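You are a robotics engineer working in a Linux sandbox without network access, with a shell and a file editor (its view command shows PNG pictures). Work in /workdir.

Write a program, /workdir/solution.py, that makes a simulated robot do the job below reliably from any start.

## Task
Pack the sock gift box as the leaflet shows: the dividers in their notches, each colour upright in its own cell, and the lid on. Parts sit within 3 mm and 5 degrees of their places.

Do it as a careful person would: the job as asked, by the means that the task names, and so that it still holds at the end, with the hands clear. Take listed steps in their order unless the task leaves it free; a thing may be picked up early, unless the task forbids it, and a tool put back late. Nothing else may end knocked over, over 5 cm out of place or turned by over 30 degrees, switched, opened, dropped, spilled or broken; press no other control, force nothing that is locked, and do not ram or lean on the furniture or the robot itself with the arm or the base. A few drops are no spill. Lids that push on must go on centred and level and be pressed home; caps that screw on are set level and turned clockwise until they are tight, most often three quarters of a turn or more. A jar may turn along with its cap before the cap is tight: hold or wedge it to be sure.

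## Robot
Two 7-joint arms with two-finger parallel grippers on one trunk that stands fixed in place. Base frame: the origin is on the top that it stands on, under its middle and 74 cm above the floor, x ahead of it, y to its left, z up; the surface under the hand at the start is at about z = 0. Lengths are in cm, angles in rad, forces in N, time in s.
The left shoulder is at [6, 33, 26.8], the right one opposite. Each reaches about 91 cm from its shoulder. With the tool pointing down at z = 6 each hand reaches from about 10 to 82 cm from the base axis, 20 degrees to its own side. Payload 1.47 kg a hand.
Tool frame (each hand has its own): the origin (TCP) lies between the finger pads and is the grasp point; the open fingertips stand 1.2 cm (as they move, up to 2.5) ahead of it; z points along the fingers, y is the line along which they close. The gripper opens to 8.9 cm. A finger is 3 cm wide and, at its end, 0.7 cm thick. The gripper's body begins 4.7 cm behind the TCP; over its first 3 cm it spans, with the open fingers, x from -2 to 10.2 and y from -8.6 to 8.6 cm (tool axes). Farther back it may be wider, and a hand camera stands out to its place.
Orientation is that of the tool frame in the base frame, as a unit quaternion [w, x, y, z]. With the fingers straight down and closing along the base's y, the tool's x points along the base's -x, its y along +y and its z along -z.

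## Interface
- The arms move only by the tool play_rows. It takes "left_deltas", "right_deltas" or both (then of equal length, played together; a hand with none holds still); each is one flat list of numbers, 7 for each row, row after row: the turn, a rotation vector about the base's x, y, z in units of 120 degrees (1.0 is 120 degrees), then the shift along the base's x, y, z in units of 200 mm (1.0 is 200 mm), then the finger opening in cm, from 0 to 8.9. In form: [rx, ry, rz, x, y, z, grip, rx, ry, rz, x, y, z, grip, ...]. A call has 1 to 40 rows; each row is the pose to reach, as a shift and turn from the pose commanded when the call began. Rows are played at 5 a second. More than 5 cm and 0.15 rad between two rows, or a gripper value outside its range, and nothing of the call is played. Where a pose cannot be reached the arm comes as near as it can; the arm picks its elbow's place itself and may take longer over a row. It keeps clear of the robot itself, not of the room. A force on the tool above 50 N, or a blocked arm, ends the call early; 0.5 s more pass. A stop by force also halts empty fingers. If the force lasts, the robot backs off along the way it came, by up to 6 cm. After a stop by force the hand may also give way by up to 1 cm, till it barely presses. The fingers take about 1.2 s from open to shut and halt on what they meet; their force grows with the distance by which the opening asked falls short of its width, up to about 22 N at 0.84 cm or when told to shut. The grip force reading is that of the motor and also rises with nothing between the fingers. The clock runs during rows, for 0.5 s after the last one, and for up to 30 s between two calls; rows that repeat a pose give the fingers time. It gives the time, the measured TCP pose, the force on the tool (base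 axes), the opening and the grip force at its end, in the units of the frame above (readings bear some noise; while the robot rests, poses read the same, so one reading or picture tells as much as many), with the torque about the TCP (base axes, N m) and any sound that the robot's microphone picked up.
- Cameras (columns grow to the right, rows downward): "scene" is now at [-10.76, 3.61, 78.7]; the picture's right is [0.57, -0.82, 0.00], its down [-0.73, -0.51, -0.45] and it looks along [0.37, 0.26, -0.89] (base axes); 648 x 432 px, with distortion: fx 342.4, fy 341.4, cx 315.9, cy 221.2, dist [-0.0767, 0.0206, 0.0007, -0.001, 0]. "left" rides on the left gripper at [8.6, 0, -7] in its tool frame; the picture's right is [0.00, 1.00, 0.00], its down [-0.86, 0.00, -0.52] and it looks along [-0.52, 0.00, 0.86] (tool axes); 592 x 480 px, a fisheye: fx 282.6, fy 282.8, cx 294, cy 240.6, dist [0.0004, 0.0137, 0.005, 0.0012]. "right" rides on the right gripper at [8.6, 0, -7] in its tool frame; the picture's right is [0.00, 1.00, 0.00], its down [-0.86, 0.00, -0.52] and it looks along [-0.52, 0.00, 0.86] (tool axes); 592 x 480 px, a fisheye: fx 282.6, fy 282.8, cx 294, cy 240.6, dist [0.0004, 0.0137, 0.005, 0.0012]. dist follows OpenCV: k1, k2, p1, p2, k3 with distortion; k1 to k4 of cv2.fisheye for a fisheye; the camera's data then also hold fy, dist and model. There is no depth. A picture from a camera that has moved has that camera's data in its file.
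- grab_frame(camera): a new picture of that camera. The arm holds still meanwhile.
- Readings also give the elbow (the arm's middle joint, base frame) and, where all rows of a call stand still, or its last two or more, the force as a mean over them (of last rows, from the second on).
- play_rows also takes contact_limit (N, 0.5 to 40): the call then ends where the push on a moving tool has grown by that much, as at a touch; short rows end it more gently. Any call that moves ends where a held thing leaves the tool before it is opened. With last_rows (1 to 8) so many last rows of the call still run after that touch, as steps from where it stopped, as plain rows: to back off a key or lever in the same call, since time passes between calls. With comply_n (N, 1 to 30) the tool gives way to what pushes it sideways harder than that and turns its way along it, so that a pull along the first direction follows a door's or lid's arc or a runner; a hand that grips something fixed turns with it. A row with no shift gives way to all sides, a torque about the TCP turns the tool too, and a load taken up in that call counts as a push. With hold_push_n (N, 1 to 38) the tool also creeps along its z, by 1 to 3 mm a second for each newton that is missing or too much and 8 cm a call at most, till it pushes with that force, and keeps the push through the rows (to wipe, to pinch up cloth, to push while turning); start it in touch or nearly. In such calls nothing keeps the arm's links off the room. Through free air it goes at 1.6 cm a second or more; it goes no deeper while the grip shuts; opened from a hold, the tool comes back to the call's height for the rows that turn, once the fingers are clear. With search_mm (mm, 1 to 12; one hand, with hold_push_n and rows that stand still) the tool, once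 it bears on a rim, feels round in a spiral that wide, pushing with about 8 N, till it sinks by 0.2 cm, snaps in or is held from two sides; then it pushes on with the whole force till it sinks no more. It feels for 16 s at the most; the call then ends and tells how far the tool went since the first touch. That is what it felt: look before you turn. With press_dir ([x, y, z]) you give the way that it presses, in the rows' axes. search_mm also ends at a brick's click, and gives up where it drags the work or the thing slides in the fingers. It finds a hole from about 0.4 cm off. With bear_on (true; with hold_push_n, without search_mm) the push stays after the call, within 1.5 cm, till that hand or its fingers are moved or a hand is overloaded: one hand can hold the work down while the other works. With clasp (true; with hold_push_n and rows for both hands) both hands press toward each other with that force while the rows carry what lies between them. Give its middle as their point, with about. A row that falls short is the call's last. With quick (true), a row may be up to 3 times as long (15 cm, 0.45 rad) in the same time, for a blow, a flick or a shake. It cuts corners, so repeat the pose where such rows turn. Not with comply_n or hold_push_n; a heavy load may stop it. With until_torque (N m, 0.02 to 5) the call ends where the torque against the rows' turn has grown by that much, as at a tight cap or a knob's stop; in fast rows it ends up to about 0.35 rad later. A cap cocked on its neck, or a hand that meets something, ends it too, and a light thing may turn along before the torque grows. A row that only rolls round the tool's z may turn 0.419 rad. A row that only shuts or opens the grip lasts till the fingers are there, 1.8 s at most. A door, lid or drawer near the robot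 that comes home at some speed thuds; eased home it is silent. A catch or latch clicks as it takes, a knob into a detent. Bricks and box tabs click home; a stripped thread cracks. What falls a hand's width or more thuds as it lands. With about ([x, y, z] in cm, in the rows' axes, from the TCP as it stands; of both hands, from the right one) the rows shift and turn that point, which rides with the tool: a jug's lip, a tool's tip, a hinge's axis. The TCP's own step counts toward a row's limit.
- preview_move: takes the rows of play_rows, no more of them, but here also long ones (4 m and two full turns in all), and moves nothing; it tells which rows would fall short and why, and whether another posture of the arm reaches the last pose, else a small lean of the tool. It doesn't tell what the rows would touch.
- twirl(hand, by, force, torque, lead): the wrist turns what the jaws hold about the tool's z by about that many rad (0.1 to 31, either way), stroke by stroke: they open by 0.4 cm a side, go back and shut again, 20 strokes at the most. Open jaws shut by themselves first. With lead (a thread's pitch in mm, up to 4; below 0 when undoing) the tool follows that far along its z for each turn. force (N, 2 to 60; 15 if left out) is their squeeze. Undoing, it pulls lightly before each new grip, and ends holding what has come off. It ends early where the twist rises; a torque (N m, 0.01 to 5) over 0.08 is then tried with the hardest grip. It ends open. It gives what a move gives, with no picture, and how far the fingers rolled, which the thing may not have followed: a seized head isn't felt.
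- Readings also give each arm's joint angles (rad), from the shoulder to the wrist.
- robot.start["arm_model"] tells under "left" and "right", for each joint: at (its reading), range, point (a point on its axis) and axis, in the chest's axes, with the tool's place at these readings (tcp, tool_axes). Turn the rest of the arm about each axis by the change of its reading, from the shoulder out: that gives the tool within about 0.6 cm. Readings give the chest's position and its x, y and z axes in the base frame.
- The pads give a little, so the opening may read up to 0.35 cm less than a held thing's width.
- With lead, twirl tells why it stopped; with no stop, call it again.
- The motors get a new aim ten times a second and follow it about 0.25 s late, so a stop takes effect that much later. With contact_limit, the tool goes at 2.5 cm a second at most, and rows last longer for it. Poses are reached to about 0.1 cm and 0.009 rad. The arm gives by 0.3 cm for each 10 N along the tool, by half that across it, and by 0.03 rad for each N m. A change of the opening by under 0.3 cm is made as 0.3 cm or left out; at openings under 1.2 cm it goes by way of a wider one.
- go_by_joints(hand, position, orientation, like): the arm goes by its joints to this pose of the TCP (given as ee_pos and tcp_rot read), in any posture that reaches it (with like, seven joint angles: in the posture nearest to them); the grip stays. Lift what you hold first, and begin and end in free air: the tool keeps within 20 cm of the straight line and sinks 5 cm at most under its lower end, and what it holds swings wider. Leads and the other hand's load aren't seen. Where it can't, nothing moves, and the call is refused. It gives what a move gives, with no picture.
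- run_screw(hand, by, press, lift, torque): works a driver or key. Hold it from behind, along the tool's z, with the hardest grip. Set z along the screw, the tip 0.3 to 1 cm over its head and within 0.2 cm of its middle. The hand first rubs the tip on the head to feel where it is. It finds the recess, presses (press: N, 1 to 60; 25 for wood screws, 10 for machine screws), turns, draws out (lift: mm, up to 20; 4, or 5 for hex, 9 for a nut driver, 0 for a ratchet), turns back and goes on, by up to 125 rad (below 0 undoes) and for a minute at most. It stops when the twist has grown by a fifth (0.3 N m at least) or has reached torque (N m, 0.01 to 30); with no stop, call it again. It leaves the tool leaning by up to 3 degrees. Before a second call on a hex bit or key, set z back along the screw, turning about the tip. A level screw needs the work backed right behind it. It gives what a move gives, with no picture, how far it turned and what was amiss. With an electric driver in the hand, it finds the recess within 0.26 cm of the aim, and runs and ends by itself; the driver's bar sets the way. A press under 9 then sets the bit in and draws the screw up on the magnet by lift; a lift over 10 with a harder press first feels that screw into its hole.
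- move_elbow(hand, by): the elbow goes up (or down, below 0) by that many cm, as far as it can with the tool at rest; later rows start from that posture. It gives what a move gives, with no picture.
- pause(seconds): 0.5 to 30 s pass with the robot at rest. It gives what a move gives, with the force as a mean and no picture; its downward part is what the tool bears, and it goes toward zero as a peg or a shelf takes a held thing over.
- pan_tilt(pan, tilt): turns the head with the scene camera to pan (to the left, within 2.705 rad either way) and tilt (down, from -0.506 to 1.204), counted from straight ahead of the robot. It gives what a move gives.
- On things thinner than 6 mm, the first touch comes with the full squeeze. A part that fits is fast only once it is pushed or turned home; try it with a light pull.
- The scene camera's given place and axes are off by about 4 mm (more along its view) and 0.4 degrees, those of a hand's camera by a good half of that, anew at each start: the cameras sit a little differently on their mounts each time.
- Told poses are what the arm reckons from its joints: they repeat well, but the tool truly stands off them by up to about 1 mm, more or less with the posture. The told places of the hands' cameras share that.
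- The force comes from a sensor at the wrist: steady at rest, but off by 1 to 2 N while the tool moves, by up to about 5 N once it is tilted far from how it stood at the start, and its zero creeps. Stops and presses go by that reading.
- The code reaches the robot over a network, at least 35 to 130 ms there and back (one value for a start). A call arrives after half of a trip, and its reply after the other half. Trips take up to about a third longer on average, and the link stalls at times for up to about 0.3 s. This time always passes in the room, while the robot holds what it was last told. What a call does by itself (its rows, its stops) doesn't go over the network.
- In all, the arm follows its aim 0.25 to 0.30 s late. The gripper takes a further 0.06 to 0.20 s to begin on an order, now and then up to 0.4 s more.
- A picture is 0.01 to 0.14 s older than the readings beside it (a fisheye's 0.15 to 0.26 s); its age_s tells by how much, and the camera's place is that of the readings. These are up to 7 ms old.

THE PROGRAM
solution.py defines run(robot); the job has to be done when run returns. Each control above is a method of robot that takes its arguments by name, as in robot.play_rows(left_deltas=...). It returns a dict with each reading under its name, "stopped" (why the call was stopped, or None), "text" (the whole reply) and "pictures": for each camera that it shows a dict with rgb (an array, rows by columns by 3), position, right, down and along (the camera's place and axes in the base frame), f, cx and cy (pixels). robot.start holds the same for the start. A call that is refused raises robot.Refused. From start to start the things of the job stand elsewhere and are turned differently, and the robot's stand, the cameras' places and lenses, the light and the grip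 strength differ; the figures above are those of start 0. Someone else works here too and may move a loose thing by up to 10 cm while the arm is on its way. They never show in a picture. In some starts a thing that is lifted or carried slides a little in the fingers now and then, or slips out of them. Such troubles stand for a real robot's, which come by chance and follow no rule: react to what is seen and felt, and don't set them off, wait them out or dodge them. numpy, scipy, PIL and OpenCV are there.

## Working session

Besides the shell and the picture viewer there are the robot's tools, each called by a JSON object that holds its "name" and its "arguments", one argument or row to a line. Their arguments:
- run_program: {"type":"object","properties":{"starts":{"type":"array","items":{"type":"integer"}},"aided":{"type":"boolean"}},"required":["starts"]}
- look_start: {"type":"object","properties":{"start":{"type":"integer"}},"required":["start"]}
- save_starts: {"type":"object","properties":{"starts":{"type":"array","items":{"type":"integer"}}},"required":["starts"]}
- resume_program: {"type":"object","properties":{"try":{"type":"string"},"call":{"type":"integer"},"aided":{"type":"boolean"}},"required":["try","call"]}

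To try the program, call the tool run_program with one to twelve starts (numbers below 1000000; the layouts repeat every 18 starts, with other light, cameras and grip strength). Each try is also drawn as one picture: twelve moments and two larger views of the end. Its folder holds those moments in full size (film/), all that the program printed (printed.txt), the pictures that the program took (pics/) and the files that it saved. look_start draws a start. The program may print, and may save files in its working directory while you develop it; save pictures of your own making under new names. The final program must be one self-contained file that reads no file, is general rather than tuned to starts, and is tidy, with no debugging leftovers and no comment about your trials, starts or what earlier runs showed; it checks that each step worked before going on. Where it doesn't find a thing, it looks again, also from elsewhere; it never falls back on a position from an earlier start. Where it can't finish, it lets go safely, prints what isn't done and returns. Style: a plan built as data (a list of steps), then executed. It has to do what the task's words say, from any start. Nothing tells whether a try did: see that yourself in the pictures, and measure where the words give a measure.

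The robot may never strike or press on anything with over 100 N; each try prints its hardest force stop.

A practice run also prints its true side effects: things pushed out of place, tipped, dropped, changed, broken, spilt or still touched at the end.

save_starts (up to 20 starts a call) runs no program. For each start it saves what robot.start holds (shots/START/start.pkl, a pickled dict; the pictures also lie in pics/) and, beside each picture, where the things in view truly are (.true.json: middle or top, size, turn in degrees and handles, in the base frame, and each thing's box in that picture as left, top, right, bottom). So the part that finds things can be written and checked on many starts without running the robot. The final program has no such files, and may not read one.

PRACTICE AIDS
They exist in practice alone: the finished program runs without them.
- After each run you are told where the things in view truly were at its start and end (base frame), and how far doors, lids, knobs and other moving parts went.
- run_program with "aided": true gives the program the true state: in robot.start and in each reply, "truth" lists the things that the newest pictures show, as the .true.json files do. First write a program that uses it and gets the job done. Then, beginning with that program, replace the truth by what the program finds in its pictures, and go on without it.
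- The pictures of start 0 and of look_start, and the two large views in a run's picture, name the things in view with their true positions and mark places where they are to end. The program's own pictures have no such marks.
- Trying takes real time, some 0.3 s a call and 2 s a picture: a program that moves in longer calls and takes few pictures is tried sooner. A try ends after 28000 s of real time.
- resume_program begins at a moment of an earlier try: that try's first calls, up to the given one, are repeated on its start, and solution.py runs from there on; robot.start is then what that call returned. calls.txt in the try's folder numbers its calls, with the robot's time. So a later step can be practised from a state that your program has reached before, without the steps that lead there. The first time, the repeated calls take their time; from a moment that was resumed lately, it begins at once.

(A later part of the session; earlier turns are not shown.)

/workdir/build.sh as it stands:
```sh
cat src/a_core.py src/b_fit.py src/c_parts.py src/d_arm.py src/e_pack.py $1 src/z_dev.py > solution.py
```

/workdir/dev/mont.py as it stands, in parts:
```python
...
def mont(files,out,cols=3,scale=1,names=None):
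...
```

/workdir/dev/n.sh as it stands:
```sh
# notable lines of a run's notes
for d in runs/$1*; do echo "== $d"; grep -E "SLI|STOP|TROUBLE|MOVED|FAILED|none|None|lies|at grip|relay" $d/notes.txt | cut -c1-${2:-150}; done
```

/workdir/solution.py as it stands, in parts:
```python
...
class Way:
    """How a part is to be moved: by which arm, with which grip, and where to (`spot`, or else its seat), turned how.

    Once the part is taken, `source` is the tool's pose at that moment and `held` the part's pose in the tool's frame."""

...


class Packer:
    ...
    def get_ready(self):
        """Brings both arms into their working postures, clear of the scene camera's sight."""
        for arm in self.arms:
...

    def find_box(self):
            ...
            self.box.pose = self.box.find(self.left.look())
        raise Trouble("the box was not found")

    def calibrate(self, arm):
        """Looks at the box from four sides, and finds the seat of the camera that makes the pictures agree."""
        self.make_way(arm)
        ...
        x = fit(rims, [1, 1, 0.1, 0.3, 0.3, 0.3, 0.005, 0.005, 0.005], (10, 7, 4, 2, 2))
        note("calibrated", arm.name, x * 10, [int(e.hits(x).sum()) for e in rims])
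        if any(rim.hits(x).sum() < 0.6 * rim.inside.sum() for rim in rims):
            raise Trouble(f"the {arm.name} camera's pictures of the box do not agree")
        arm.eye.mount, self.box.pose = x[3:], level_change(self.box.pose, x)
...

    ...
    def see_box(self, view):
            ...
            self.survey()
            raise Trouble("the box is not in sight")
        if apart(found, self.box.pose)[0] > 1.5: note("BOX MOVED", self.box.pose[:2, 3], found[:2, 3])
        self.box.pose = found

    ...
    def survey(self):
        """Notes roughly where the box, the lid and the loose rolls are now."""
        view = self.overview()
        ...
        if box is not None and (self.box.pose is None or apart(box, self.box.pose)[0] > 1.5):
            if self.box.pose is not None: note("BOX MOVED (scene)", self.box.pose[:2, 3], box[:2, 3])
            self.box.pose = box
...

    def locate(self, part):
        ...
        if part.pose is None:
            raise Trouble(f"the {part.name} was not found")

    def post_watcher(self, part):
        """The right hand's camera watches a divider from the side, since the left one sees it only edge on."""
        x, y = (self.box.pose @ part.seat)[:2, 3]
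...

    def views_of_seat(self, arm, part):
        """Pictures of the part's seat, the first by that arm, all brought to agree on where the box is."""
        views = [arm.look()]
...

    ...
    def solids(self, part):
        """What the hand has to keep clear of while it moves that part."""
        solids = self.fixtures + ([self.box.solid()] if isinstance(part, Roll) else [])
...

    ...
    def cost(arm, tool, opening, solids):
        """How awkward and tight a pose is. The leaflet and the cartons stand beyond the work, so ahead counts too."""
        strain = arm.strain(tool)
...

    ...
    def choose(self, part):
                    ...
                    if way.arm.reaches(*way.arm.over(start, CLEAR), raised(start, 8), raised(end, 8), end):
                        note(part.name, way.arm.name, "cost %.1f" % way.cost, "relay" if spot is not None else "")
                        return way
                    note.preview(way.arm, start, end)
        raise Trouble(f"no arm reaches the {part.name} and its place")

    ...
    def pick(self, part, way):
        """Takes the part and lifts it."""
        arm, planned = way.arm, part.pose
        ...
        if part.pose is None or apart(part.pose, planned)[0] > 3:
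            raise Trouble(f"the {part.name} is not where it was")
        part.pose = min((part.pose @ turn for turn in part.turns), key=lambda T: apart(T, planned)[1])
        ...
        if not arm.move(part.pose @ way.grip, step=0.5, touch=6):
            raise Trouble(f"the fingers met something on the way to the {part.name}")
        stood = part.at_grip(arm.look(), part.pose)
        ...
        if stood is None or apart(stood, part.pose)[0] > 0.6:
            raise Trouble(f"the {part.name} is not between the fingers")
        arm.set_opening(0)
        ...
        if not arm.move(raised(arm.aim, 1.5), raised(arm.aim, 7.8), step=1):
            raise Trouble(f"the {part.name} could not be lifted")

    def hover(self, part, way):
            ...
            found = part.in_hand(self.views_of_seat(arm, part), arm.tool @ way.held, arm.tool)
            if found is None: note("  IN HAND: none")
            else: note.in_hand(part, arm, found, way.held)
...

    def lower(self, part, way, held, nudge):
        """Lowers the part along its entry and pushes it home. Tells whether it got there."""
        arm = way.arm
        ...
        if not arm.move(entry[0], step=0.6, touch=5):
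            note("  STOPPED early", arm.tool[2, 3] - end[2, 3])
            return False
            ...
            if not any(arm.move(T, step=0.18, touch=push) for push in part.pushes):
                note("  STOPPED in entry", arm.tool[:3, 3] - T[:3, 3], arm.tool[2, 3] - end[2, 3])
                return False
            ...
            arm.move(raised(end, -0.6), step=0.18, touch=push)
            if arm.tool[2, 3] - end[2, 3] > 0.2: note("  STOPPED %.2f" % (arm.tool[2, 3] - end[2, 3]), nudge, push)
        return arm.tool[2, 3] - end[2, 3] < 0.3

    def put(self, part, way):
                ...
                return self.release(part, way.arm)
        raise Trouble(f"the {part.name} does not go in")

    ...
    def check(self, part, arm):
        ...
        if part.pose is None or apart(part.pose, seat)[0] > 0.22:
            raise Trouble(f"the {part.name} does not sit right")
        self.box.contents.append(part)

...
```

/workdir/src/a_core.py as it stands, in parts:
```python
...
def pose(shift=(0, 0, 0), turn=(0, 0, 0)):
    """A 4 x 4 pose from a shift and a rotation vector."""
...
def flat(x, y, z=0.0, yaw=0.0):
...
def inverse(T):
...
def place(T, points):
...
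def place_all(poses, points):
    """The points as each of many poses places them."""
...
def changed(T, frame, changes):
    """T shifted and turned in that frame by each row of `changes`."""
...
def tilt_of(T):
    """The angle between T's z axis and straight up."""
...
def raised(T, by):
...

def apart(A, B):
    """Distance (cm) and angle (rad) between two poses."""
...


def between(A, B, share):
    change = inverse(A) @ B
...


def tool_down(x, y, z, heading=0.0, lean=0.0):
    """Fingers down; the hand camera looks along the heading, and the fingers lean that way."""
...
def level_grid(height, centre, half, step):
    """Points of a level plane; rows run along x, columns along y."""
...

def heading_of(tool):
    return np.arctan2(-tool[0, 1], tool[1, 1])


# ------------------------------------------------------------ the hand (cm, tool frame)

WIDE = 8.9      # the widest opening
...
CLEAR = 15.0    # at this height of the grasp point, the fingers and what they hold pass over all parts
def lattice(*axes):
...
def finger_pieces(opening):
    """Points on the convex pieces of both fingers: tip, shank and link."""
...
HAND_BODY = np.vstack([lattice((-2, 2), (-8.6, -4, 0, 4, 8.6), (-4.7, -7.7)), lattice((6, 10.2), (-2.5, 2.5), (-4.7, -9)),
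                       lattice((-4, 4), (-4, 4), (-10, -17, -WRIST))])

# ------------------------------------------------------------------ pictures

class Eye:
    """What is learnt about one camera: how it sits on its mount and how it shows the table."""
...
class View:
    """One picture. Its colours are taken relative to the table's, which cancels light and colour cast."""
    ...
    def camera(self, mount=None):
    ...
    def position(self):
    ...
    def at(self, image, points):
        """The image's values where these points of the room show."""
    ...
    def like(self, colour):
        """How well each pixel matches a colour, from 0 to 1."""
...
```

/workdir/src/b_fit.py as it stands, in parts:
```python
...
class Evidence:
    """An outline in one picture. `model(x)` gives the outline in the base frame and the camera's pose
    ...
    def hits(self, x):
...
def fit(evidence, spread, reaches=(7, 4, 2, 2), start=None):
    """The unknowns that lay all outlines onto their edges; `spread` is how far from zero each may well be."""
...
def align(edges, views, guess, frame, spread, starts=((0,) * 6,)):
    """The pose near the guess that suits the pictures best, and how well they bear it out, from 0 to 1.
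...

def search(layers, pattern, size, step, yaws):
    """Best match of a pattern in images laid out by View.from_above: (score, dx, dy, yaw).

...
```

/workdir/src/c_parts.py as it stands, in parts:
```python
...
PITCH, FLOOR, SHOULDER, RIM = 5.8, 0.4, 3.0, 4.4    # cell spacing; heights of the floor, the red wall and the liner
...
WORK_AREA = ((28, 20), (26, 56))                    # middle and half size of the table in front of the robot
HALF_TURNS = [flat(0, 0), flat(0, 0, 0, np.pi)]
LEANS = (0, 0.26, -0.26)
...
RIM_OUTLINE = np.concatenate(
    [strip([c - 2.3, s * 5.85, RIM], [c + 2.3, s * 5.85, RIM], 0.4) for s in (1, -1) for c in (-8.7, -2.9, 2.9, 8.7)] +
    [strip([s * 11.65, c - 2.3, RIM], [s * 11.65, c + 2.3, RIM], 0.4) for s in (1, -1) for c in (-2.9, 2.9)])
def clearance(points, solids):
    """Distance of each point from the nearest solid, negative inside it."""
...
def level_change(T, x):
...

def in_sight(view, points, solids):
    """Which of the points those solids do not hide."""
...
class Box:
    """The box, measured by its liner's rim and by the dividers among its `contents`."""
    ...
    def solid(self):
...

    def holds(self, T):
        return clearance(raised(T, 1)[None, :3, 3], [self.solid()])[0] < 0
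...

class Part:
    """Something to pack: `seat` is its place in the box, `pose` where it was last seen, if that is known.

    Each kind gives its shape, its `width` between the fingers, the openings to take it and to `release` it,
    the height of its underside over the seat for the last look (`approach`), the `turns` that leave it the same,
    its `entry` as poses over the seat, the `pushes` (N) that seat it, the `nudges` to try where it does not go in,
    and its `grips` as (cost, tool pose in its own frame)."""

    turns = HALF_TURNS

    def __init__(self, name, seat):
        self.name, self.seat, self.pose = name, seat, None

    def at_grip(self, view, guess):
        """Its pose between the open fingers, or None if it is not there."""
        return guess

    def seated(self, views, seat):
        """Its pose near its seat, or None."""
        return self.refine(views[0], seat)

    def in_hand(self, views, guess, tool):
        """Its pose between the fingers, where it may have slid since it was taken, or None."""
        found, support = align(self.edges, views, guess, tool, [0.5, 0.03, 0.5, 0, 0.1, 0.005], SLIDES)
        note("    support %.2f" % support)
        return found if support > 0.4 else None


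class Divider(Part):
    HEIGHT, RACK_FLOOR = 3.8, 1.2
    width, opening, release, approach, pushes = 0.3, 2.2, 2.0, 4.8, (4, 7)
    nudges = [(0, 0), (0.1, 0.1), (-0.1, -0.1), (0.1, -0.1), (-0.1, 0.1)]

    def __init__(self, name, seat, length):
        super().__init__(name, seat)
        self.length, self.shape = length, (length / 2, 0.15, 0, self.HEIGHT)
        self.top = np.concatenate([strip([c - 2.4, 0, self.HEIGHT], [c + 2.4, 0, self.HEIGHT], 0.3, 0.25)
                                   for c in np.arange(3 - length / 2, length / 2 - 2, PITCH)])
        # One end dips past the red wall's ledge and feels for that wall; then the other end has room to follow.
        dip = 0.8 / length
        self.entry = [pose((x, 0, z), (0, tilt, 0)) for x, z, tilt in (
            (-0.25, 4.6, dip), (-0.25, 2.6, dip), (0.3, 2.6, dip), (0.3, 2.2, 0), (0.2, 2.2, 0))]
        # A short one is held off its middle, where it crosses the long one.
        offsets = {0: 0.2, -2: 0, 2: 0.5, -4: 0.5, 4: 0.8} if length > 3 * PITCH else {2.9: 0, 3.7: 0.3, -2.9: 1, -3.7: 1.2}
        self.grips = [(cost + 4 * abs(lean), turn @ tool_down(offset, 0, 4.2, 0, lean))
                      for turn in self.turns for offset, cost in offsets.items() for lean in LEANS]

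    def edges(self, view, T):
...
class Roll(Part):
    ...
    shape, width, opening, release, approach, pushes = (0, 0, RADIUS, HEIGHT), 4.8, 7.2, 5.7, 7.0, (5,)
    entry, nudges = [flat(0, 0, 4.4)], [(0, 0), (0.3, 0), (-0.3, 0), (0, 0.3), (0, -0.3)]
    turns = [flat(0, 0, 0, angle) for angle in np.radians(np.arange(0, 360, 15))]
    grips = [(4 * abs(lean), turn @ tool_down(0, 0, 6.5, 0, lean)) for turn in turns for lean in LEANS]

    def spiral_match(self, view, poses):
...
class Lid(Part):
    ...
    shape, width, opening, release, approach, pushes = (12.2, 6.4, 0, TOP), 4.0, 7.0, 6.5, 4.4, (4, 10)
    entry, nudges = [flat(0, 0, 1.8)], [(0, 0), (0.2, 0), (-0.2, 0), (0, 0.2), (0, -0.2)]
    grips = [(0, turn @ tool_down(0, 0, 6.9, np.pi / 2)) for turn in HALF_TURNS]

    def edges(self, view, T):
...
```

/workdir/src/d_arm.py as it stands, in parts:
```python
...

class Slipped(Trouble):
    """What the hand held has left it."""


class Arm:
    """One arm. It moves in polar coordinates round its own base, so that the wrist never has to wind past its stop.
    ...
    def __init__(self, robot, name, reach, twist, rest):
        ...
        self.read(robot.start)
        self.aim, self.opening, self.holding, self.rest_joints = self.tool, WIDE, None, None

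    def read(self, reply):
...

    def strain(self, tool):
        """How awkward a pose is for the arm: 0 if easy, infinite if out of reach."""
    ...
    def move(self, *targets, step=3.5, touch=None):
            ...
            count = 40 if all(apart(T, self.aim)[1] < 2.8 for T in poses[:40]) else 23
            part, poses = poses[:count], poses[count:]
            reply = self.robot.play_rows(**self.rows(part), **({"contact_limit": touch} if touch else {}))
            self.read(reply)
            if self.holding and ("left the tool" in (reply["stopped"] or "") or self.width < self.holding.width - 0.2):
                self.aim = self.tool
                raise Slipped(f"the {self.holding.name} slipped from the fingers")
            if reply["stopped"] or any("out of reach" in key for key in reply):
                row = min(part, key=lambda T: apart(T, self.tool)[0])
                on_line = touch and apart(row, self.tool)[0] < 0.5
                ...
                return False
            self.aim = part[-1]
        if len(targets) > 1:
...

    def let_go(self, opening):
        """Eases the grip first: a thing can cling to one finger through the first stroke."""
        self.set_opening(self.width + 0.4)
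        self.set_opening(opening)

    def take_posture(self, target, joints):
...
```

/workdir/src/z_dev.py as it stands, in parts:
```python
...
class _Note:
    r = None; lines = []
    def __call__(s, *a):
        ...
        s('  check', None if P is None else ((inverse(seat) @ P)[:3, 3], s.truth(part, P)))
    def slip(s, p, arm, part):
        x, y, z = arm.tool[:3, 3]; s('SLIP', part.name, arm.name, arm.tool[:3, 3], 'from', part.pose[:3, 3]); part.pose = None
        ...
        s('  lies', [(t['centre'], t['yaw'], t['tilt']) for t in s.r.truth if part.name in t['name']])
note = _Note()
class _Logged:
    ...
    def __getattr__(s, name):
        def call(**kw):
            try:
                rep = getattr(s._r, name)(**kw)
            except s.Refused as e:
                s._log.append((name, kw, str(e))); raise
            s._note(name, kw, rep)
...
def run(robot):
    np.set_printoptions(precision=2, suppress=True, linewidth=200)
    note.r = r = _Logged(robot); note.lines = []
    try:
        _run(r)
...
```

{"name": "resume_program", "arguments": {
  "try": "runs/014_start1",
  "call": 71,
  "aided": true
}}

```text
start 1: the program ran to its end; ended at 168 s after 16 calls; force stops 0; side effects: wj short divider is still touched; picture: runs/015_start1/film.png
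truly, at the start (base frame, cm): sock box middle [26.8, 31.5, 2.2], turned -91.0 degrees; long divider middle [27.1, 57.1, 3.1], turned -115.0 degrees; short divider middle [17.9, 61.4, 3.1], turned -115.0 degrees; short divider middle [21.0, 60.0, 3.1], turned -115.0 degrees; short divider middle [24.1, 58.6, 3.1], turned -115.0 degrees; red sock roll middle [33.0, -8.9, 3.1], turned -94.0 degrees; orange sock roll middle [20.0, -5.8, 3.1], turned -44.0 degrees; yellow sock roll middle [38.2, -0.3, 3.1], turned -9.0 degrees; green sock roll middle [18.9, 12.7, 3.1], turned 27.0 degrees; white sock roll middle [30.0, 11.9, 3.1], turned 106.0 degrees; blue sock roll middle [46.9, 13.5, 3.1], turned 145.0 degrees; pink sock roll middle [10.8, 3.6, 3.1], turned -171.0 degrees; purple sock roll middle [28.7, 3.5, 3.1], turned -104.0 degrees; sock box lid middle [43.3, 34.2, 3.2], turned -97.0 degrees; taped stock carton middle [58.0, -21.0, 6.5], turned -88.0 degrees; slotted block middle [22.5, 59.3, 1.2], turned -115.0 degrees
truly, at the end (base frame, cm): sock box middle [26.8, 31.3, 2.2], turned -91.0 degrees; long divider middle [26.9, 31.3, 2.3], turned -91.0 degrees; short divider middle [17.9, 61.4, 3.1], turned -115.0 degrees; short divider middle [21.0, 60.0, 3.1], turned -115.0 degrees; short divider middle [36.7, 51.3, 14.1], turned 130.0 degrees; red sock roll middle [33.0, -8.9, 3.1], turned -94.0 degrees; orange sock roll middle [20.0, -5.8, 3.1], turned -44.0 degrees; yellow sock roll middle [38.2, -0.3, 3.1], turned -9.0 degrees; green sock roll middle [18.9, 12.7, 3.1], turned 27.0 degrees; white sock roll middle [30.0, 11.9, 3.1], turned 106.0 degrees; blue sock roll middle [46.9, 13.5, 3.1], turned 145.0 degrees; pink sock roll middle [10.8, 3.6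, 3.1], turned -171.0 degrees; purple sock roll middle [28.7, 3.5, 3.1], turned -104.0 degrees; sock box lid middle [43.3, 34.2, 3.2], turned -97.0 degrees; slotted block middle [22.5, 59.3, 1.2], turned -115.0 degrees; leaflet middle [62.4, 37.7, 13.3], turned -90.0 degrees
dropped [30.02 52.03 15.97] 3.0 [{'name': 'short divider', 'centre': [36.7, 51.2, 0.2], 'size': [11.9, 0.3, 3.8], 'yaw': -173.0, 'tilt': 90, 'foot_top_z': [0.0, 0.3]}]
hover [36.75 51.19  5.13] 4.88 [{'name': 'short divider', 'centre': [36.7, 51.2, 0.2], 'size': [11.9, 0.3, 3.8], 'yaw': -173.0, 'tilt': 90, 'foot_top_z': [0.0, 0.3]}]
touch [36.76 51.16  2.32]
[36.72 51.24  2.55] 3.8 [0.4, -0.1, 0.3] 26.7
lifted [36.7  51.21 16.54] 3.8 [{'name': 'short divider', 'centre': [36.6, 51.2, 14.2], 'size': [11.9, 0.3, 3.8], 'yaw': -173.0, 'tilt': 90, 'foot_top_z': [14.0, 14.3]}]
turned [36.71 51.2  16.48] 3.8 [{'name': 'short divider', 'centre': [36.7, 51.3, 14.1], 'size': [11.9, 0.3, 3.8], 'yaw': 130.0, 'tilt': 90, 'foot_top_z': [13.9, 14.3]}]
cpu 1
```

```bash
cd /workdir && ls runs/015_start1/pics | head -20; python - <<'E'
import sys; sys.path.insert(0,'dev')
from mont import *
import glob
fs=sorted(glob.glob('runs/015_start1/pics/*left.png'))[-4:]
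mont(fs,'out/z.png',2,1)
E
```

```text
099_left.json
099_left.png
101_left.json
101_left.png
108_left.json
108_left.png
111_left.json
111_left.png
```

View /workdir/out/z.png

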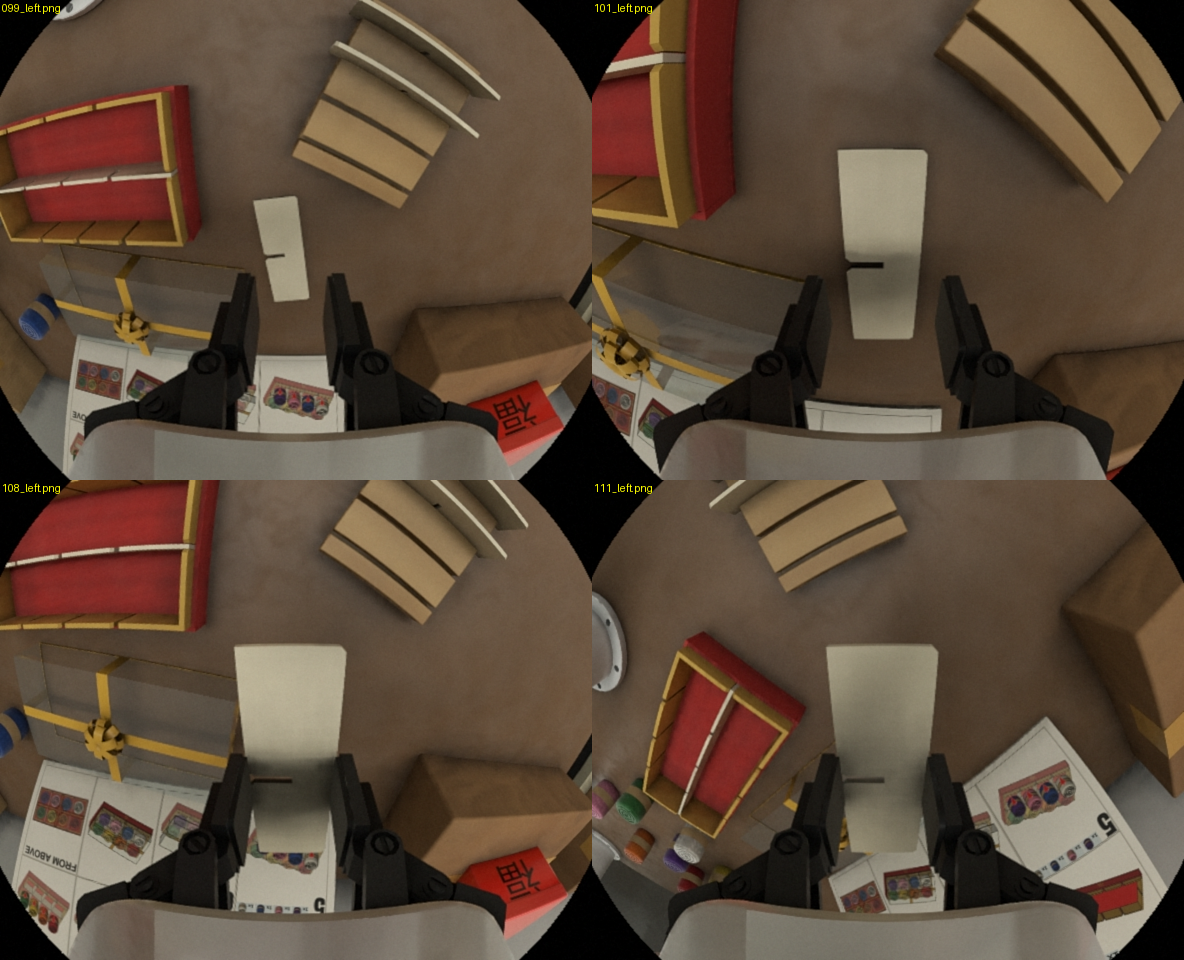

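```bash
cd /workdir && python - <<'E'
def sub(f,a,b,n=1):
    s=open(f).read(); assert a in s,(f,a); open(f,'w').write(s.replace(a,b,n))
f='src/a_core.py'
sub(f,'''def apart(A, B):''','''def backed(T, by):
    return T @ pose((0, 0, -by))


def apart(A, B):''')
sub(f,'''def between(A, B, share):''','''def turned_alike(A, B):
    return (A[:3, :3] * B[:3, :3]).sum() > 1 + 2 * np.cos(0.4)


def between(A, B, share):''')
sub(f,'''def heading_of(tool):
    return np.arctan2(-tool[0, 1], tool[1, 1])


''','')
f='src/d_arm.py'
sub(f,'''class Slipped(Trouble):
    """What the hand held has left it."""


''','')
sub(f,'''        self.aim, self.opening, self.holding, self.rest_joints = self.tool, WIDE, None, None
''','''        self.aim, self.opening, self.rest_joints = self.tool, WIDE, None
        self.holding, self.held_width = None, 0
''')
sub(f,'''            if self.holding and ("left the tool" in (reply["stopped"] or "") or self.width < self.holding.width - 0.2):
                self.aim = self.tool
                raise Slipped(f"the {self.holding.name} slipped from the fingers")
''','''            if self.holding and ("left the tool" in (reply["stopped"] or "") or self.width < self.held_width / 2):
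                lost, self.holding, self.aim = self.holding, None, self.tool
                lost.lose(self.tool)
                note("SLIP", lost.name, self.name, self.tool[:3, 3])
                raise Trouble(f"the {lost.name} slipped from the fingers")
''')
sub(f,'''            part, poses = poses[:count], poses[count:]
            reply = self.robot.play_rows(**self.rows(part), **({"contact_limit": touch} if touch else {}))''','''            batch, poses = poses[:count], poses[count:]
            reply = self.robot.play_rows(**self.rows(batch), **({"contact_limit": touch} if touch else {}))''')
sub(f,"row = min(part, key","row = min(batch, key")
sub(f,"self.aim = part[-1]","self.aim = batch[-1]")
sub(f,'''    def let_go(self, opening):
        """Eases the grip first: a thing can cling to one finger through the first stroke."""
        self.set_opening(self.width + 0.4)
        self.set_opening(opening)
''','''    def grip(self, part, width):
        self.set_opening(0)
        found = self.width
        if abs(found - width) > 0.2:
            self.let_go(found + 1.5)
            raise Trouble(f"the grip on the {part.name} was {found} cm wide")
        self.holding, self.held_width = part, found

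    def let_go(self, opening):
        """Eases the grip first, since a light thing can follow one finger through the first stroke."""
        self.set_opening(min(self.width + 0.4, WIDE))
        self.set_opening(min(opening, WIDE))

    def rise(self, height):
        if self.aim[2, 3] < height:
            self.move(raised(self.aim, height - self.aim[2, 3]), step=1.5)
''')
f='src/b_fit.py'
sub(f,'''def search(layers''','''def evolve(score, poses, middle):
    """The best pose and its score, found by scattering ever closer round the best of a crowd of poses."""
    chance = np.random.default_rng(0)
    for reach in np.geomspace(0.8, 0.04, 14):
        best = poses[np.argsort(score(poses))[-40:]]
        changes = chance.normal(size=(800, 6)) * chance.random((800, 6)) * reach * [2, 1, 1, 0.8, 0.25, 0.25]
        poses = np.concatenate([best, np.repeat(best, 20, 0) @ changed(np.eye(4), pose(middle), changes)])
    scores = score(poses)
    return poses[scores.argmax()], scores.max()


def search(layers''')

f='src/c_parts.py'
s=open(f).read()
a=s.index('class Part:'); b=s.index('    def in_hand(self, views, guess, tool):\n        """Its pose between')
s=s[:a]+'''class Part:
    """Something to pack. `seat` is its place in the box, `pose` where it is, if that is known, else `near` may tell about where.

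    Each kind gives its shape, its `width` between the fingers, the openings to take it and to `release` it,
    the height of its underside over the seat for the last look (`approach`), the `turns` that leave it the same,
    the `pushes` (N) that seat it and the `nudges` to try where it does not go in. Its `grips` for the way to its seat,
    and its `spare_grips` for other ways, are (cost, tool pose in its own frame)."""

    turns, spare_grips = HALF_TURNS, ()

    def __init__(self, name, seat):
        self.name, self.seat, self.pose, self.near = name, seat, None, None

    def lose(self, near):
        self.pose, self.near = None, near[:3, 3]

    def fallen(self, T):
        """Whether in that pose it has to be set up again before it can go to its seat."""
        return False

    def entry(self, grip):
        """The poses over its seat through which it goes in."""
        return [flat(0, 0, RIM + 0.4 - self.seat[2, 3])]

    def at_grip(self, view, guess):
        """Its pose between the open fingers, or None if it is not there."""
        return guess

    def seated(self, views, seat):
        """Its pose near its seat, or None."""
        return self.refine(views[0], seat)

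    def facing(self, poses, eye):
        """The poses mirrored so that the eye lies on the positive side of each axis."""
        signs = np.sign(np.einsum("nij,ni->nj", poses[:, :3, :3], eye - poses[:, :3, 3]) + 1e-9)
        return poses * np.column_stack([signs, np.ones(len(poses))])[:, None]

    def seek(self, views, site, others):
        """Its pose, however it may lie, from several views of a site, or None. It cannot be where the solids `others` are.

        Seen `facing`, the points `inside` show its colour and the points `outside` do not; both count from its middle."""
        fields = [cv2.GaussianBlur(self.showing(view), (0, 0), 0.8) for view in views]
        room = np.array([level_grid(z, site[:2], (20, 20), 0.25) for z in np.arange(0.2, 13, 0.4)])
        shown = np.min([view.at(field, room) for view, field in zip(views, fields)], 0)
        points = room[shown > 0.4]
        points = points[clearance(points, others) > 0.3]
        if len(points) < 30:
            return None

        def score(poses):
            contrast = 0
            for view, field in zip(views, fields):
                faced = self.facing(poses, view.position())
                inside, outside = (view.at(field, place_all(faced, p)).mean(1) for p in (self.inside, self.outside))
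                contrast = contrast + (inside - outside) / len(views)
            core = place_all(poses, self.core)
            return contrast - (clearance(core, others) < 0.1).mean(1) - np.maximum(0, -core[..., 2].min(1))

        chance, count = np.random.default_rng(0), 12000
        first, second = points[chance.integers(len(points), size=(2, count))]
        dx, dy, dz = (second - first).T
        angles = np.column_stack([np.arctan2(dy, dx), -np.arctan2(dz, np.hypot(dx, dy)) * chance.random(count),
                                  chance.uniform(-np.pi, np.pi, count)])
        poses = np.tile(np.eye(4), (count, 1, 1))
        poses[:, :3, :3] = Rotation.from_euler("ZYX", angles).as_matrix()
        poses[:, :3, 3] = first - np.einsum("nij,nj->ni", poses[:, :3, :3], chance.choice(self.inside, count))
        middle, contrast = evolve(score, poses, np.zeros(3))
        note("    seek %.2f" % contrast, len(points))
        return self.settled(views, middle) if contrast > 0.3 else None

'''+s[b:]
open(f,'w').write(s)
sub(f,'''        # One end dips past the red wall's ledge and feels for that wall; then the other end has room to follow.
        dip = 0.8 / length
        self.entry = [pose((x, 0, z), (0, tilt, 0)) for x, z, tilt in (
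            (-0.25, 4.6, dip), (-0.25, 2.6, dip), (0.3, 2.6, dip), (0.3, 2.2, 0), (0.2, 2.2, 0))]
''','')
sub(f,'''        self.grips = [(cost + 4 * abs(lean), turn @ tool_down(offset, 0, 4.2, 0, lean))
                      for turn in self.turns for offset, cost in offsets.items() for lean in LEANS]
''','''        self.grips = [(cost, tool_down(offset, 0, 4.2, 0, lean)) for offset, cost in offsets.items() for lean in LEANS]
        # One that lies flat is taken by its edges.
        self.spare_grips = [(abs(offset) / 4, pose((offset, 0, 1.9), (roll, 0, 0)) @ tool_down(0, 0, 2.2))
                            for offset in (0, 2, -2, 4, -4) for roll in (np.pi / 2, -np.pi / 2)]
        half, along = length / 2, np.linspace(0.3 - length / 2, length / 2 - 0.3, 12)
        self.core = lattice(along[::3], [0], (-1.5, 1.5))
        self.inside = np.vstack([lattice(along, [0], [1.9]), lattice(along, [0.15], (-1.6, 0, 1.6))])
        self.outside = np.vstack([lattice(along, [-0.45], [2.2]), lattice(along, [0.45], [-2.2]),
                                  lattice((half + 0.4, -half - 0.4), [0], (-1.4, 0, 1.4, 1.9))])

    def fallen(self, T):
        return tilt_of(T) > 0.8

    def entry(self, grip):
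        """The end farther from the grip dips past the red wall's ledge and leans on that wall, which leaves the other room."""
        side, dip = (-1 if grip[0, 3] > 0 else 1), 0.8 / self.length
        return [pose((side * x, 0, z), (0, side * tilt, 0)) for x, z, tilt in (
            (-0.3, 4.6, dip), (-0.3, 2.6, dip), (0.2, 2.6, dip), (0.4, 2.2, 0), (0.3, 2.2, 0))]

    def showing(self, view):
        return view.like("card")

    def settled(self, views, middle):
        """Its pose from that of its middle. If it lies flat, its slots tell which edge is the top."""
        def slots(T):
            points = lattice((-PITCH, 0, PITCH), [0], (2.6, 3, 3.4)) if self.length > 3 * PITCH else lattice([0], [0], (0.4, 0.8, 1.2))
            shifts = [min(np.mean([view.at(view.rgb[..., 2], place(T, points + x * X)) for view in views]) for x in np.arange(-0.4, 0.5, 0.1))]
            return shifts[0]

        both = [backed(middle @ pose(turn=(roll, 0, 0)), self.HEIGHT / 2) for roll in (0, np.pi)]
        upper = min(both, key=tilt_of)
        return min(both, key=slots) if self.fallen(upper) else upper
''')
sub(f,'''    entry, nudges = [flat(0, 0, 4.4)], [(0, 0), (0.3, 0), (-0.3, 0), (0, 0.3), (0, -0.3)]
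''','''    nudges = [(0, 0), (0.3, 0), (-0.3, 0), (0, 0.3), (0, -0.3)]
''')
sub(f,'''    grips = [(4 * abs(lean), turn @ tool_down(0, 0, 6.5, 0, lean)) for turn in turns for lean in LEANS]
''','''    grips = [(0, tool_down(0, 0, 6.5, 0, lean)) for lean in LEANS]
    spare_grips = [(cost, tool_down(-0.7 * np.sin(lean), 0, z, 0, lean))
                   for z, cost in ((5, 0), (6.7, 1)) for lean in (0, 0.4, -0.4, 0.8, -0.8)]
    core = lattice([0], [0], (-2, 0, 2))
    inside = np.vstack([arc(1.9, 3.1, 0, 360), arc(0.9, 3.1, 0, 360), *(arc(2.3, z, -70, 70) for z in (2.4, 1.3, -1.5, -2.5))])
    outside = np.vstack([arc(2.8, 3.3, 90, 270), arc(2.8, -3.3, -90, 90), lattice([0], (2.8, -2.8), (-2.5, -1.5, 1.5, 2.5))])

    def fallen(self, T):
        return tilt_of(T) > 0.1 or T[2, 3] > 1

    def showing(self, view):
        return view.like(self.name)

    def facing(self, poses, eye):
        """Also spun round its axis, so that x points towards the eye."""
        poses = super().facing(poses, eye)
        x, y, _ = np.einsum("nij,ni->jn", poses[:, :3, :3], eye - poses[:, :3, 3])
        return poses @ changed(np.eye(4), np.eye(4), np.outer(np.arctan2(y, x), [0, 0, 0, 0, 0, 1]))

    def settled(self, views, middle):
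        """Its pose from that of its middle, with its y level."""
        axis = middle[:3, 2] * np.sign(middle[2, 2])
        turned = flat(*middle[:3, 3], np.arctan2(axis[1], axis[0])) @ pose(turn=(0, np.arccos(min(axis[2], 1)), 0))
        found = backed(turned, self.HEIGHT / 2)
        return flat(*middle[:2, 3]) if tilt_of(found) < 0.3 and middle[2, 3] < 4.2 else found
''')
sub(f,'''    entry, nudges = [flat(0, 0, 1.8)], [(0, 0), (0.2, 0), (-0.2, 0), (0, 0.2), (0, -0.2)]
    grips = [(0, turn @ tool_down(0, 0, 6.9, np.pi / 2)) for turn in HALF_TURNS]
''','''    nudges = [(0, 0), (0.2, 0), (-0.2, 0), (0, 0.2), (0, -0.2)]
    grips = [(0, tool_down(0, 0, 6.9, np.pi / 2))]
    core = lattice((-10, 10), (-5, 5), [0])
    inside = np.vstack([lattice((-11.6, -9, -6, -3.5, 3.5, 6, 9, 11.6), (-0.3, 0.3), [0]), lattice((-0.3, 0.3), (-5.8, -3.5, 3.5, 5.8), [0])])
    outside = np.vstack([lattice((-11.6, -8, -4, 4, 8, 11.6), (-1, 1), [0]), lattice((-1, 1), (-5.8, -4, 4, 5.8), [0])])

    def showing(self, view):
        return view.like("ribbon")

    def settled(self, views, middle):
        """Its pose from that of its ribbon's crossing."""
        guess = backed(min((middle @ pose(turn=(roll, 0, 0)) for roll in (0, np.pi)), key=tilt_of), self.TOP)
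        found, support = align(self.edges, views, guess, guess, [0.5, 0.5, 0.5, 0.1, 0.1, 0.1])
        return found if support > 0.45 else None
''')
sub(f,'''def in_sight(''','''def arc(radius, z, start, end):
    """Points on a level arc between two angles in degrees."""
    return np.array([(radius * np.cos(a), radius * np.sin(a), z) for a in np.radians(np.linspace(start, end, 7))])


def in_sight(''')
sub(f,'''    def holds(self, T):''','''    def walls(self):
        return ([(self.pose @ flat(0, s * 6.05), (12.25, 0.4, 0, RIM)) for s in (1, -1)] +
                [(self.pose @ flat(s * 11.85, 0), (0.4, 6.45, 0, RIM)) for s in (1, -1)])

    def holds(self, T):''')
E
cat > src/e_pack.py <<'E'


# ------------------------------------------------------------------- packing

LOOKOUTS = [tool_down(24, 54, 21), tool_down(24, 56, 21, np.pi / 2), tool_down(34, 50, 21), tool_down(30, 25, 21)]
SITES = [np.array([28, y, 0]) for y in (30, 52, 5, -20)]    # from over these, the hands see the whole work area
EXCHANGE = flat(29.5, 19.5, 17, 1.15)                       # where the right hand holds a divider's end; x runs along the divider


class Way:
    """How a part is to be moved: by which arm, with which grip, and where to (`spot`, or else its seat), turned how.

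    Once the part is taken, `source` is the tool's pose at that moment and `held` the part's pose in the tool's frame."""

    def __init__(self, cost, arm, grip, turn, spot):
        self.cost, self.arm, self.grip, self.turn, self.spot = cost, arm, grip, turn, spot
        self.source, self.held, self.troubles = None, None, 0


class Packer:
    def __init__(self, robot, parts):
        self.robot, self.parts, self.box, self.eye, self.way = robot, parts, Box(), Eye(), None
        self.left = Arm(robot, "left", (13, 49), np.radians(-25), (30, np.radians(80), 22))
        self.right = Arm(robot, "right", (24, 69), -np.pi, (32, np.radians(-15), 28))
        self.arms = self.left, self.right
        self.fixtures = [(flat(*arm.base), (0, 0, 6, 40)) for arm in self.arms] + [(flat(0, 0), (0, 0, 4, 80))]

    # Getting ready

    def get_ready(self):
        """Brings both arms into their working postures, clear of the scene camera's sight."""
        for arm in self.arms:
            arm.rise(33)
        self.right.take_posture(self.right.rest, [-0.26, -0.3, 0, 2.2, 0, 1.3, 0])
        self.left.take_posture(tool_down(12, 68, 33), [-1.4, -0.3, 0, 2.2, 0, 1.3, 1.7])
        self.left.take_posture(self.left.rest, [0.2, -0.4, -1.3, 2.15, 2.7, -1.15, 0.1])    # wrist turned over, to reach close in
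        for arm in self.arms:
            arm.rest_joints = arm.joints
        self.robot.pan_tilt(pan=0.4, tilt=1.1)

    def find_box(self):
        self.survey()
        for lookout in reversed(LOOKOUTS):
            if self.box.pose is not None:
                return
            self.left.travel(lookout)
            self.box.pose = self.box.find(self.left.look())
        raise Trouble("the box was not found")

    def calibrate(self, arm):
        """Looks at the box from four sides, and finds the seat of the camera that makes the pictures agree."""
        self.make_way(arm)
        views = []
        for height, twist in (22, 0), (13, -1.4), (13, 0), (13, 1.4):
            arm.travel(arm.above(self.box.pose[:3, 3], height, twist), 13)
            views.append(arm.look())
            self.see_box(views[-1])
        rims = [Evidence(view, view.rgb[..., 1],
                         lambda x, view=view: (place(level_change(self.box.pose, x), RIM_OUTLINE), view.camera(x[3:])))
                for view in views]
        x = fit(rims, [1, 1, 0.1, 0.3, 0.3, 0.3, 0.005, 0.005, 0.005], (10, 7, 4, 2, 2))
        note("calibrated", arm.name, x * 10, [(int(e.hits(x).sum()), int(e.inside.sum())) for e in rims])
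        if any(rim.hits(x).sum() < 0.6 * rim.inside.sum() for rim in rims):
            raise Trouble(f"the {arm.name} camera's pictures of the box do not agree")
        arm.eye.mount, self.box.pose = x[3:], level_change(self.box.pose, x)
        note.eyes(self)

    def make_way(self, working=None):
        for arm in self.arms:
            if arm is not working:
                arm.go_to_rest()

    # Looking

    def loose(self):
        return [part for part in self.parts if part not in self.box.contents]

    def others(self, part):
        """The solids of all else that is known, the box apart."""
        return (self.fixtures + [(self.box.pose @ other.seat, other.shape) for other in self.box.contents] +
                [(other.pose, other.shape) for other in self.loose() if other is not part and other.pose is not None])

    def find_standing(self, part, view):
        """The part's pose if it stands as it should outside the box, or None."""
        alike = [(other.pose, other.shape) for other in self.loose()
                 if other is not part and other.pose is not None and not isinstance(other, Roll)]
        return part.find(view, self.fixtures + [self.box.solid()] + alike, WORK_AREA)

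    def see_box(self, view):
        covers = [(arm.tool @ self.way.held, Roll.shape) for arm in self.arms if isinstance(arm.holding, Roll)]
        found = self.box.see(view, covers)
        if found is None:
            self.survey()
            raise Trouble("the box is not in sight")
        if apart(found, self.box.pose)[0] > 1.5: note("BOX MOVED", self.box.pose[:2, 3], found[:2, 3])
        self.box.pose = found

    def survey(self):
        """Notes roughly where the box, the lid and the loose rolls are now."""
        self.make_way()
        view = View(self.robot.grab_frame(camera="scene")["pictures"]["scene"], self.eye)
        box = self.box.see(view)
        if box is not None and (self.box.pose is None or apart(box, self.box.pose)[0] > 1.5):
            if self.box.pose is not None: note("BOX MOVED (scene)", self.box.pose[:2, 3], box[:2, 3])
            self.box.pose = box
        for part in reversed(self.loose()) if self.box.pose is not None else ():
            found = None if isinstance(part, Divider) else self.find_standing(part, view)
            if found is not None and (part.pose is None or apart(found, part.pose)[0] > 2):
                if part.pose is not None: note("MOVED (scene)", part.name, part.pose[:2, 3], found[:2, 3])
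                part.pose = found

    def look_over(self, part, view):
        """Looks for the part where it should stand. Dividers look alike, so all loose ones are told apart afresh."""
        kin = [other for other in self.loose() if isinstance(part, Divider) and isinstance(other, Divider) and other is not part]
        for other in kin:
            other.pose = None if other.pose is None else other.refine(view, other.pose)
        for other in [part] + kin:
            if other.pose is None:
                other.pose = self.find_standing(other, view)

    def seek(self, part, site):
        """Looks round a site from three sides for the part, however it may lie."""
        arm = min(self.arms_for(part), key=lambda arm: np.linalg.norm(arm.above(site, 0, 0)[:2, 3] - site[:2]))
        self.make_way(arm)
        arm.opening, views = 0, []
        for twist in 0, -2.1, 2.1:
            arm.travel(arm.above(site, 21, twist), 21)
            views.append(arm.look())
        self.look_over(part, views[0])
        if part.pose is None:
            part.pose = part.seek(views, site, self.others(part))
        note.seek(self, part, views, site)

    def locate(self, part):
        """Finds the part: where it was lost, else where such parts stand, else anywhere."""
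        if part.pose is None and part.near is not None:
            self.seek(part, part.near)
        elif part.pose is not None and not isinstance(part, Divider) and not self.box.holds(part.pose):
            self.survey()
        if part.pose is None and not isinstance(part, Divider):
            self.survey()
        for lookout in LOOKOUTS:
            if part.pose is None:
                self.make_way(self.left)
                self.left.travel(lookout)
                self.look_over(part, self.left.look())
        for site in SITES:
            if part.pose is None:
                self.seek(part, site)
        part.near = None
        if part.pose is None:
            raise Trouble(f"the {part.name} was not found")

    def post_watcher(self, part):
        """The right hand's camera watches a divider from the side, since the left one sees it only edge on."""
        x, y = (self.box.pose @ part.seat)[:2, 3]
        post = tool_down(x + 7, y - 21.5, 16, np.pi)
        if isinstance(part, Divider) and apart(post, self.right.aim)[0] > 2:
            self.right.opening = 0
            self.right.move(*self.right.over(post, CLEAR))

    def views_of_seat(self, arm, part):
        """Pictures of the part's seat, the first by that arm, all brought to agree on where the box is."""
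        views = [arm.look()]
        self.see_box(views[0])
        if isinstance(part, Divider):
            self.post_watcher(part)
            views.append(self.right.look())
            box = self.box.refine(views[1], self.box.pose)
            if box is not None:
                views[1].told = self.box.pose @ inverse(box) @ views[1].told
        return views

    def sits(self, part):
        """Whether a part that was let go over its seat sits there."""
        seat = self.box.pose @ part.seat
        if part.near is None or np.linalg.norm(part.near[:2] - seat[:2, 3]) > 5:
            return False
        arm = self.way.arm if part in self.parts and self.way.arm in self.arms_for(part) else self.left
        if np.linalg.norm(arm.aim[:2, 3] - seat[:2, 3]) > 8:
            self.make_way(arm)
            arm.travel(arm.above(seat[:3, 3], 16, 0), 19)
        views = self.views_of_seat(arm, part)
        seat = self.box.pose @ part.seat
        part.pose = part.seated(views, seat)
        note.check(part, seat, part.pose)
        return part.pose is not None and apart(part.pose, seat)[0] < 0.22 and apart(part.pose, seat)[1] < 0.06

    # Choosing a way

    def arms_for(self, part):
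        return self.arms if isinstance(part, Roll) else [self.left]

    def solids(self, part):
        """What the hand has to keep clear of while it moves that part."""
        table = flat(0, 0, -10.5), (200, 200, 0, 10)
        return self.others(part) + [table] + ([self.box.solid()] if isinstance(part, Roll) else self.box.walls())

    @staticmethod
    def cost(arm, tool, opening, solids):
        """How awkward and tight a pose is. The leaflet and the cartons stand beyond the work, so ahead counts too."""
        strain = arm.strain(tool)
        if strain == np.inf:
            return strain
        body = place(tool, HAND_BODY)
        gap, room = clearance(place(tool, np.vstack(finger_pieces(opening))), solids).min(), clearance(body, solids).min()
        if min(gap, room) < 0:
            return np.inf
        return strain + 3 * max(0, 0.8 - gap) + 0.3 * max(0, 3 - room) + 0.4 * max(0, body[:, 0].max() - 43)

    def goal(self, part, way):
        return (self.box.pose @ part.seat if way.spot is None else way.spot) @ way.turn

    def opening_for(self, part, start):
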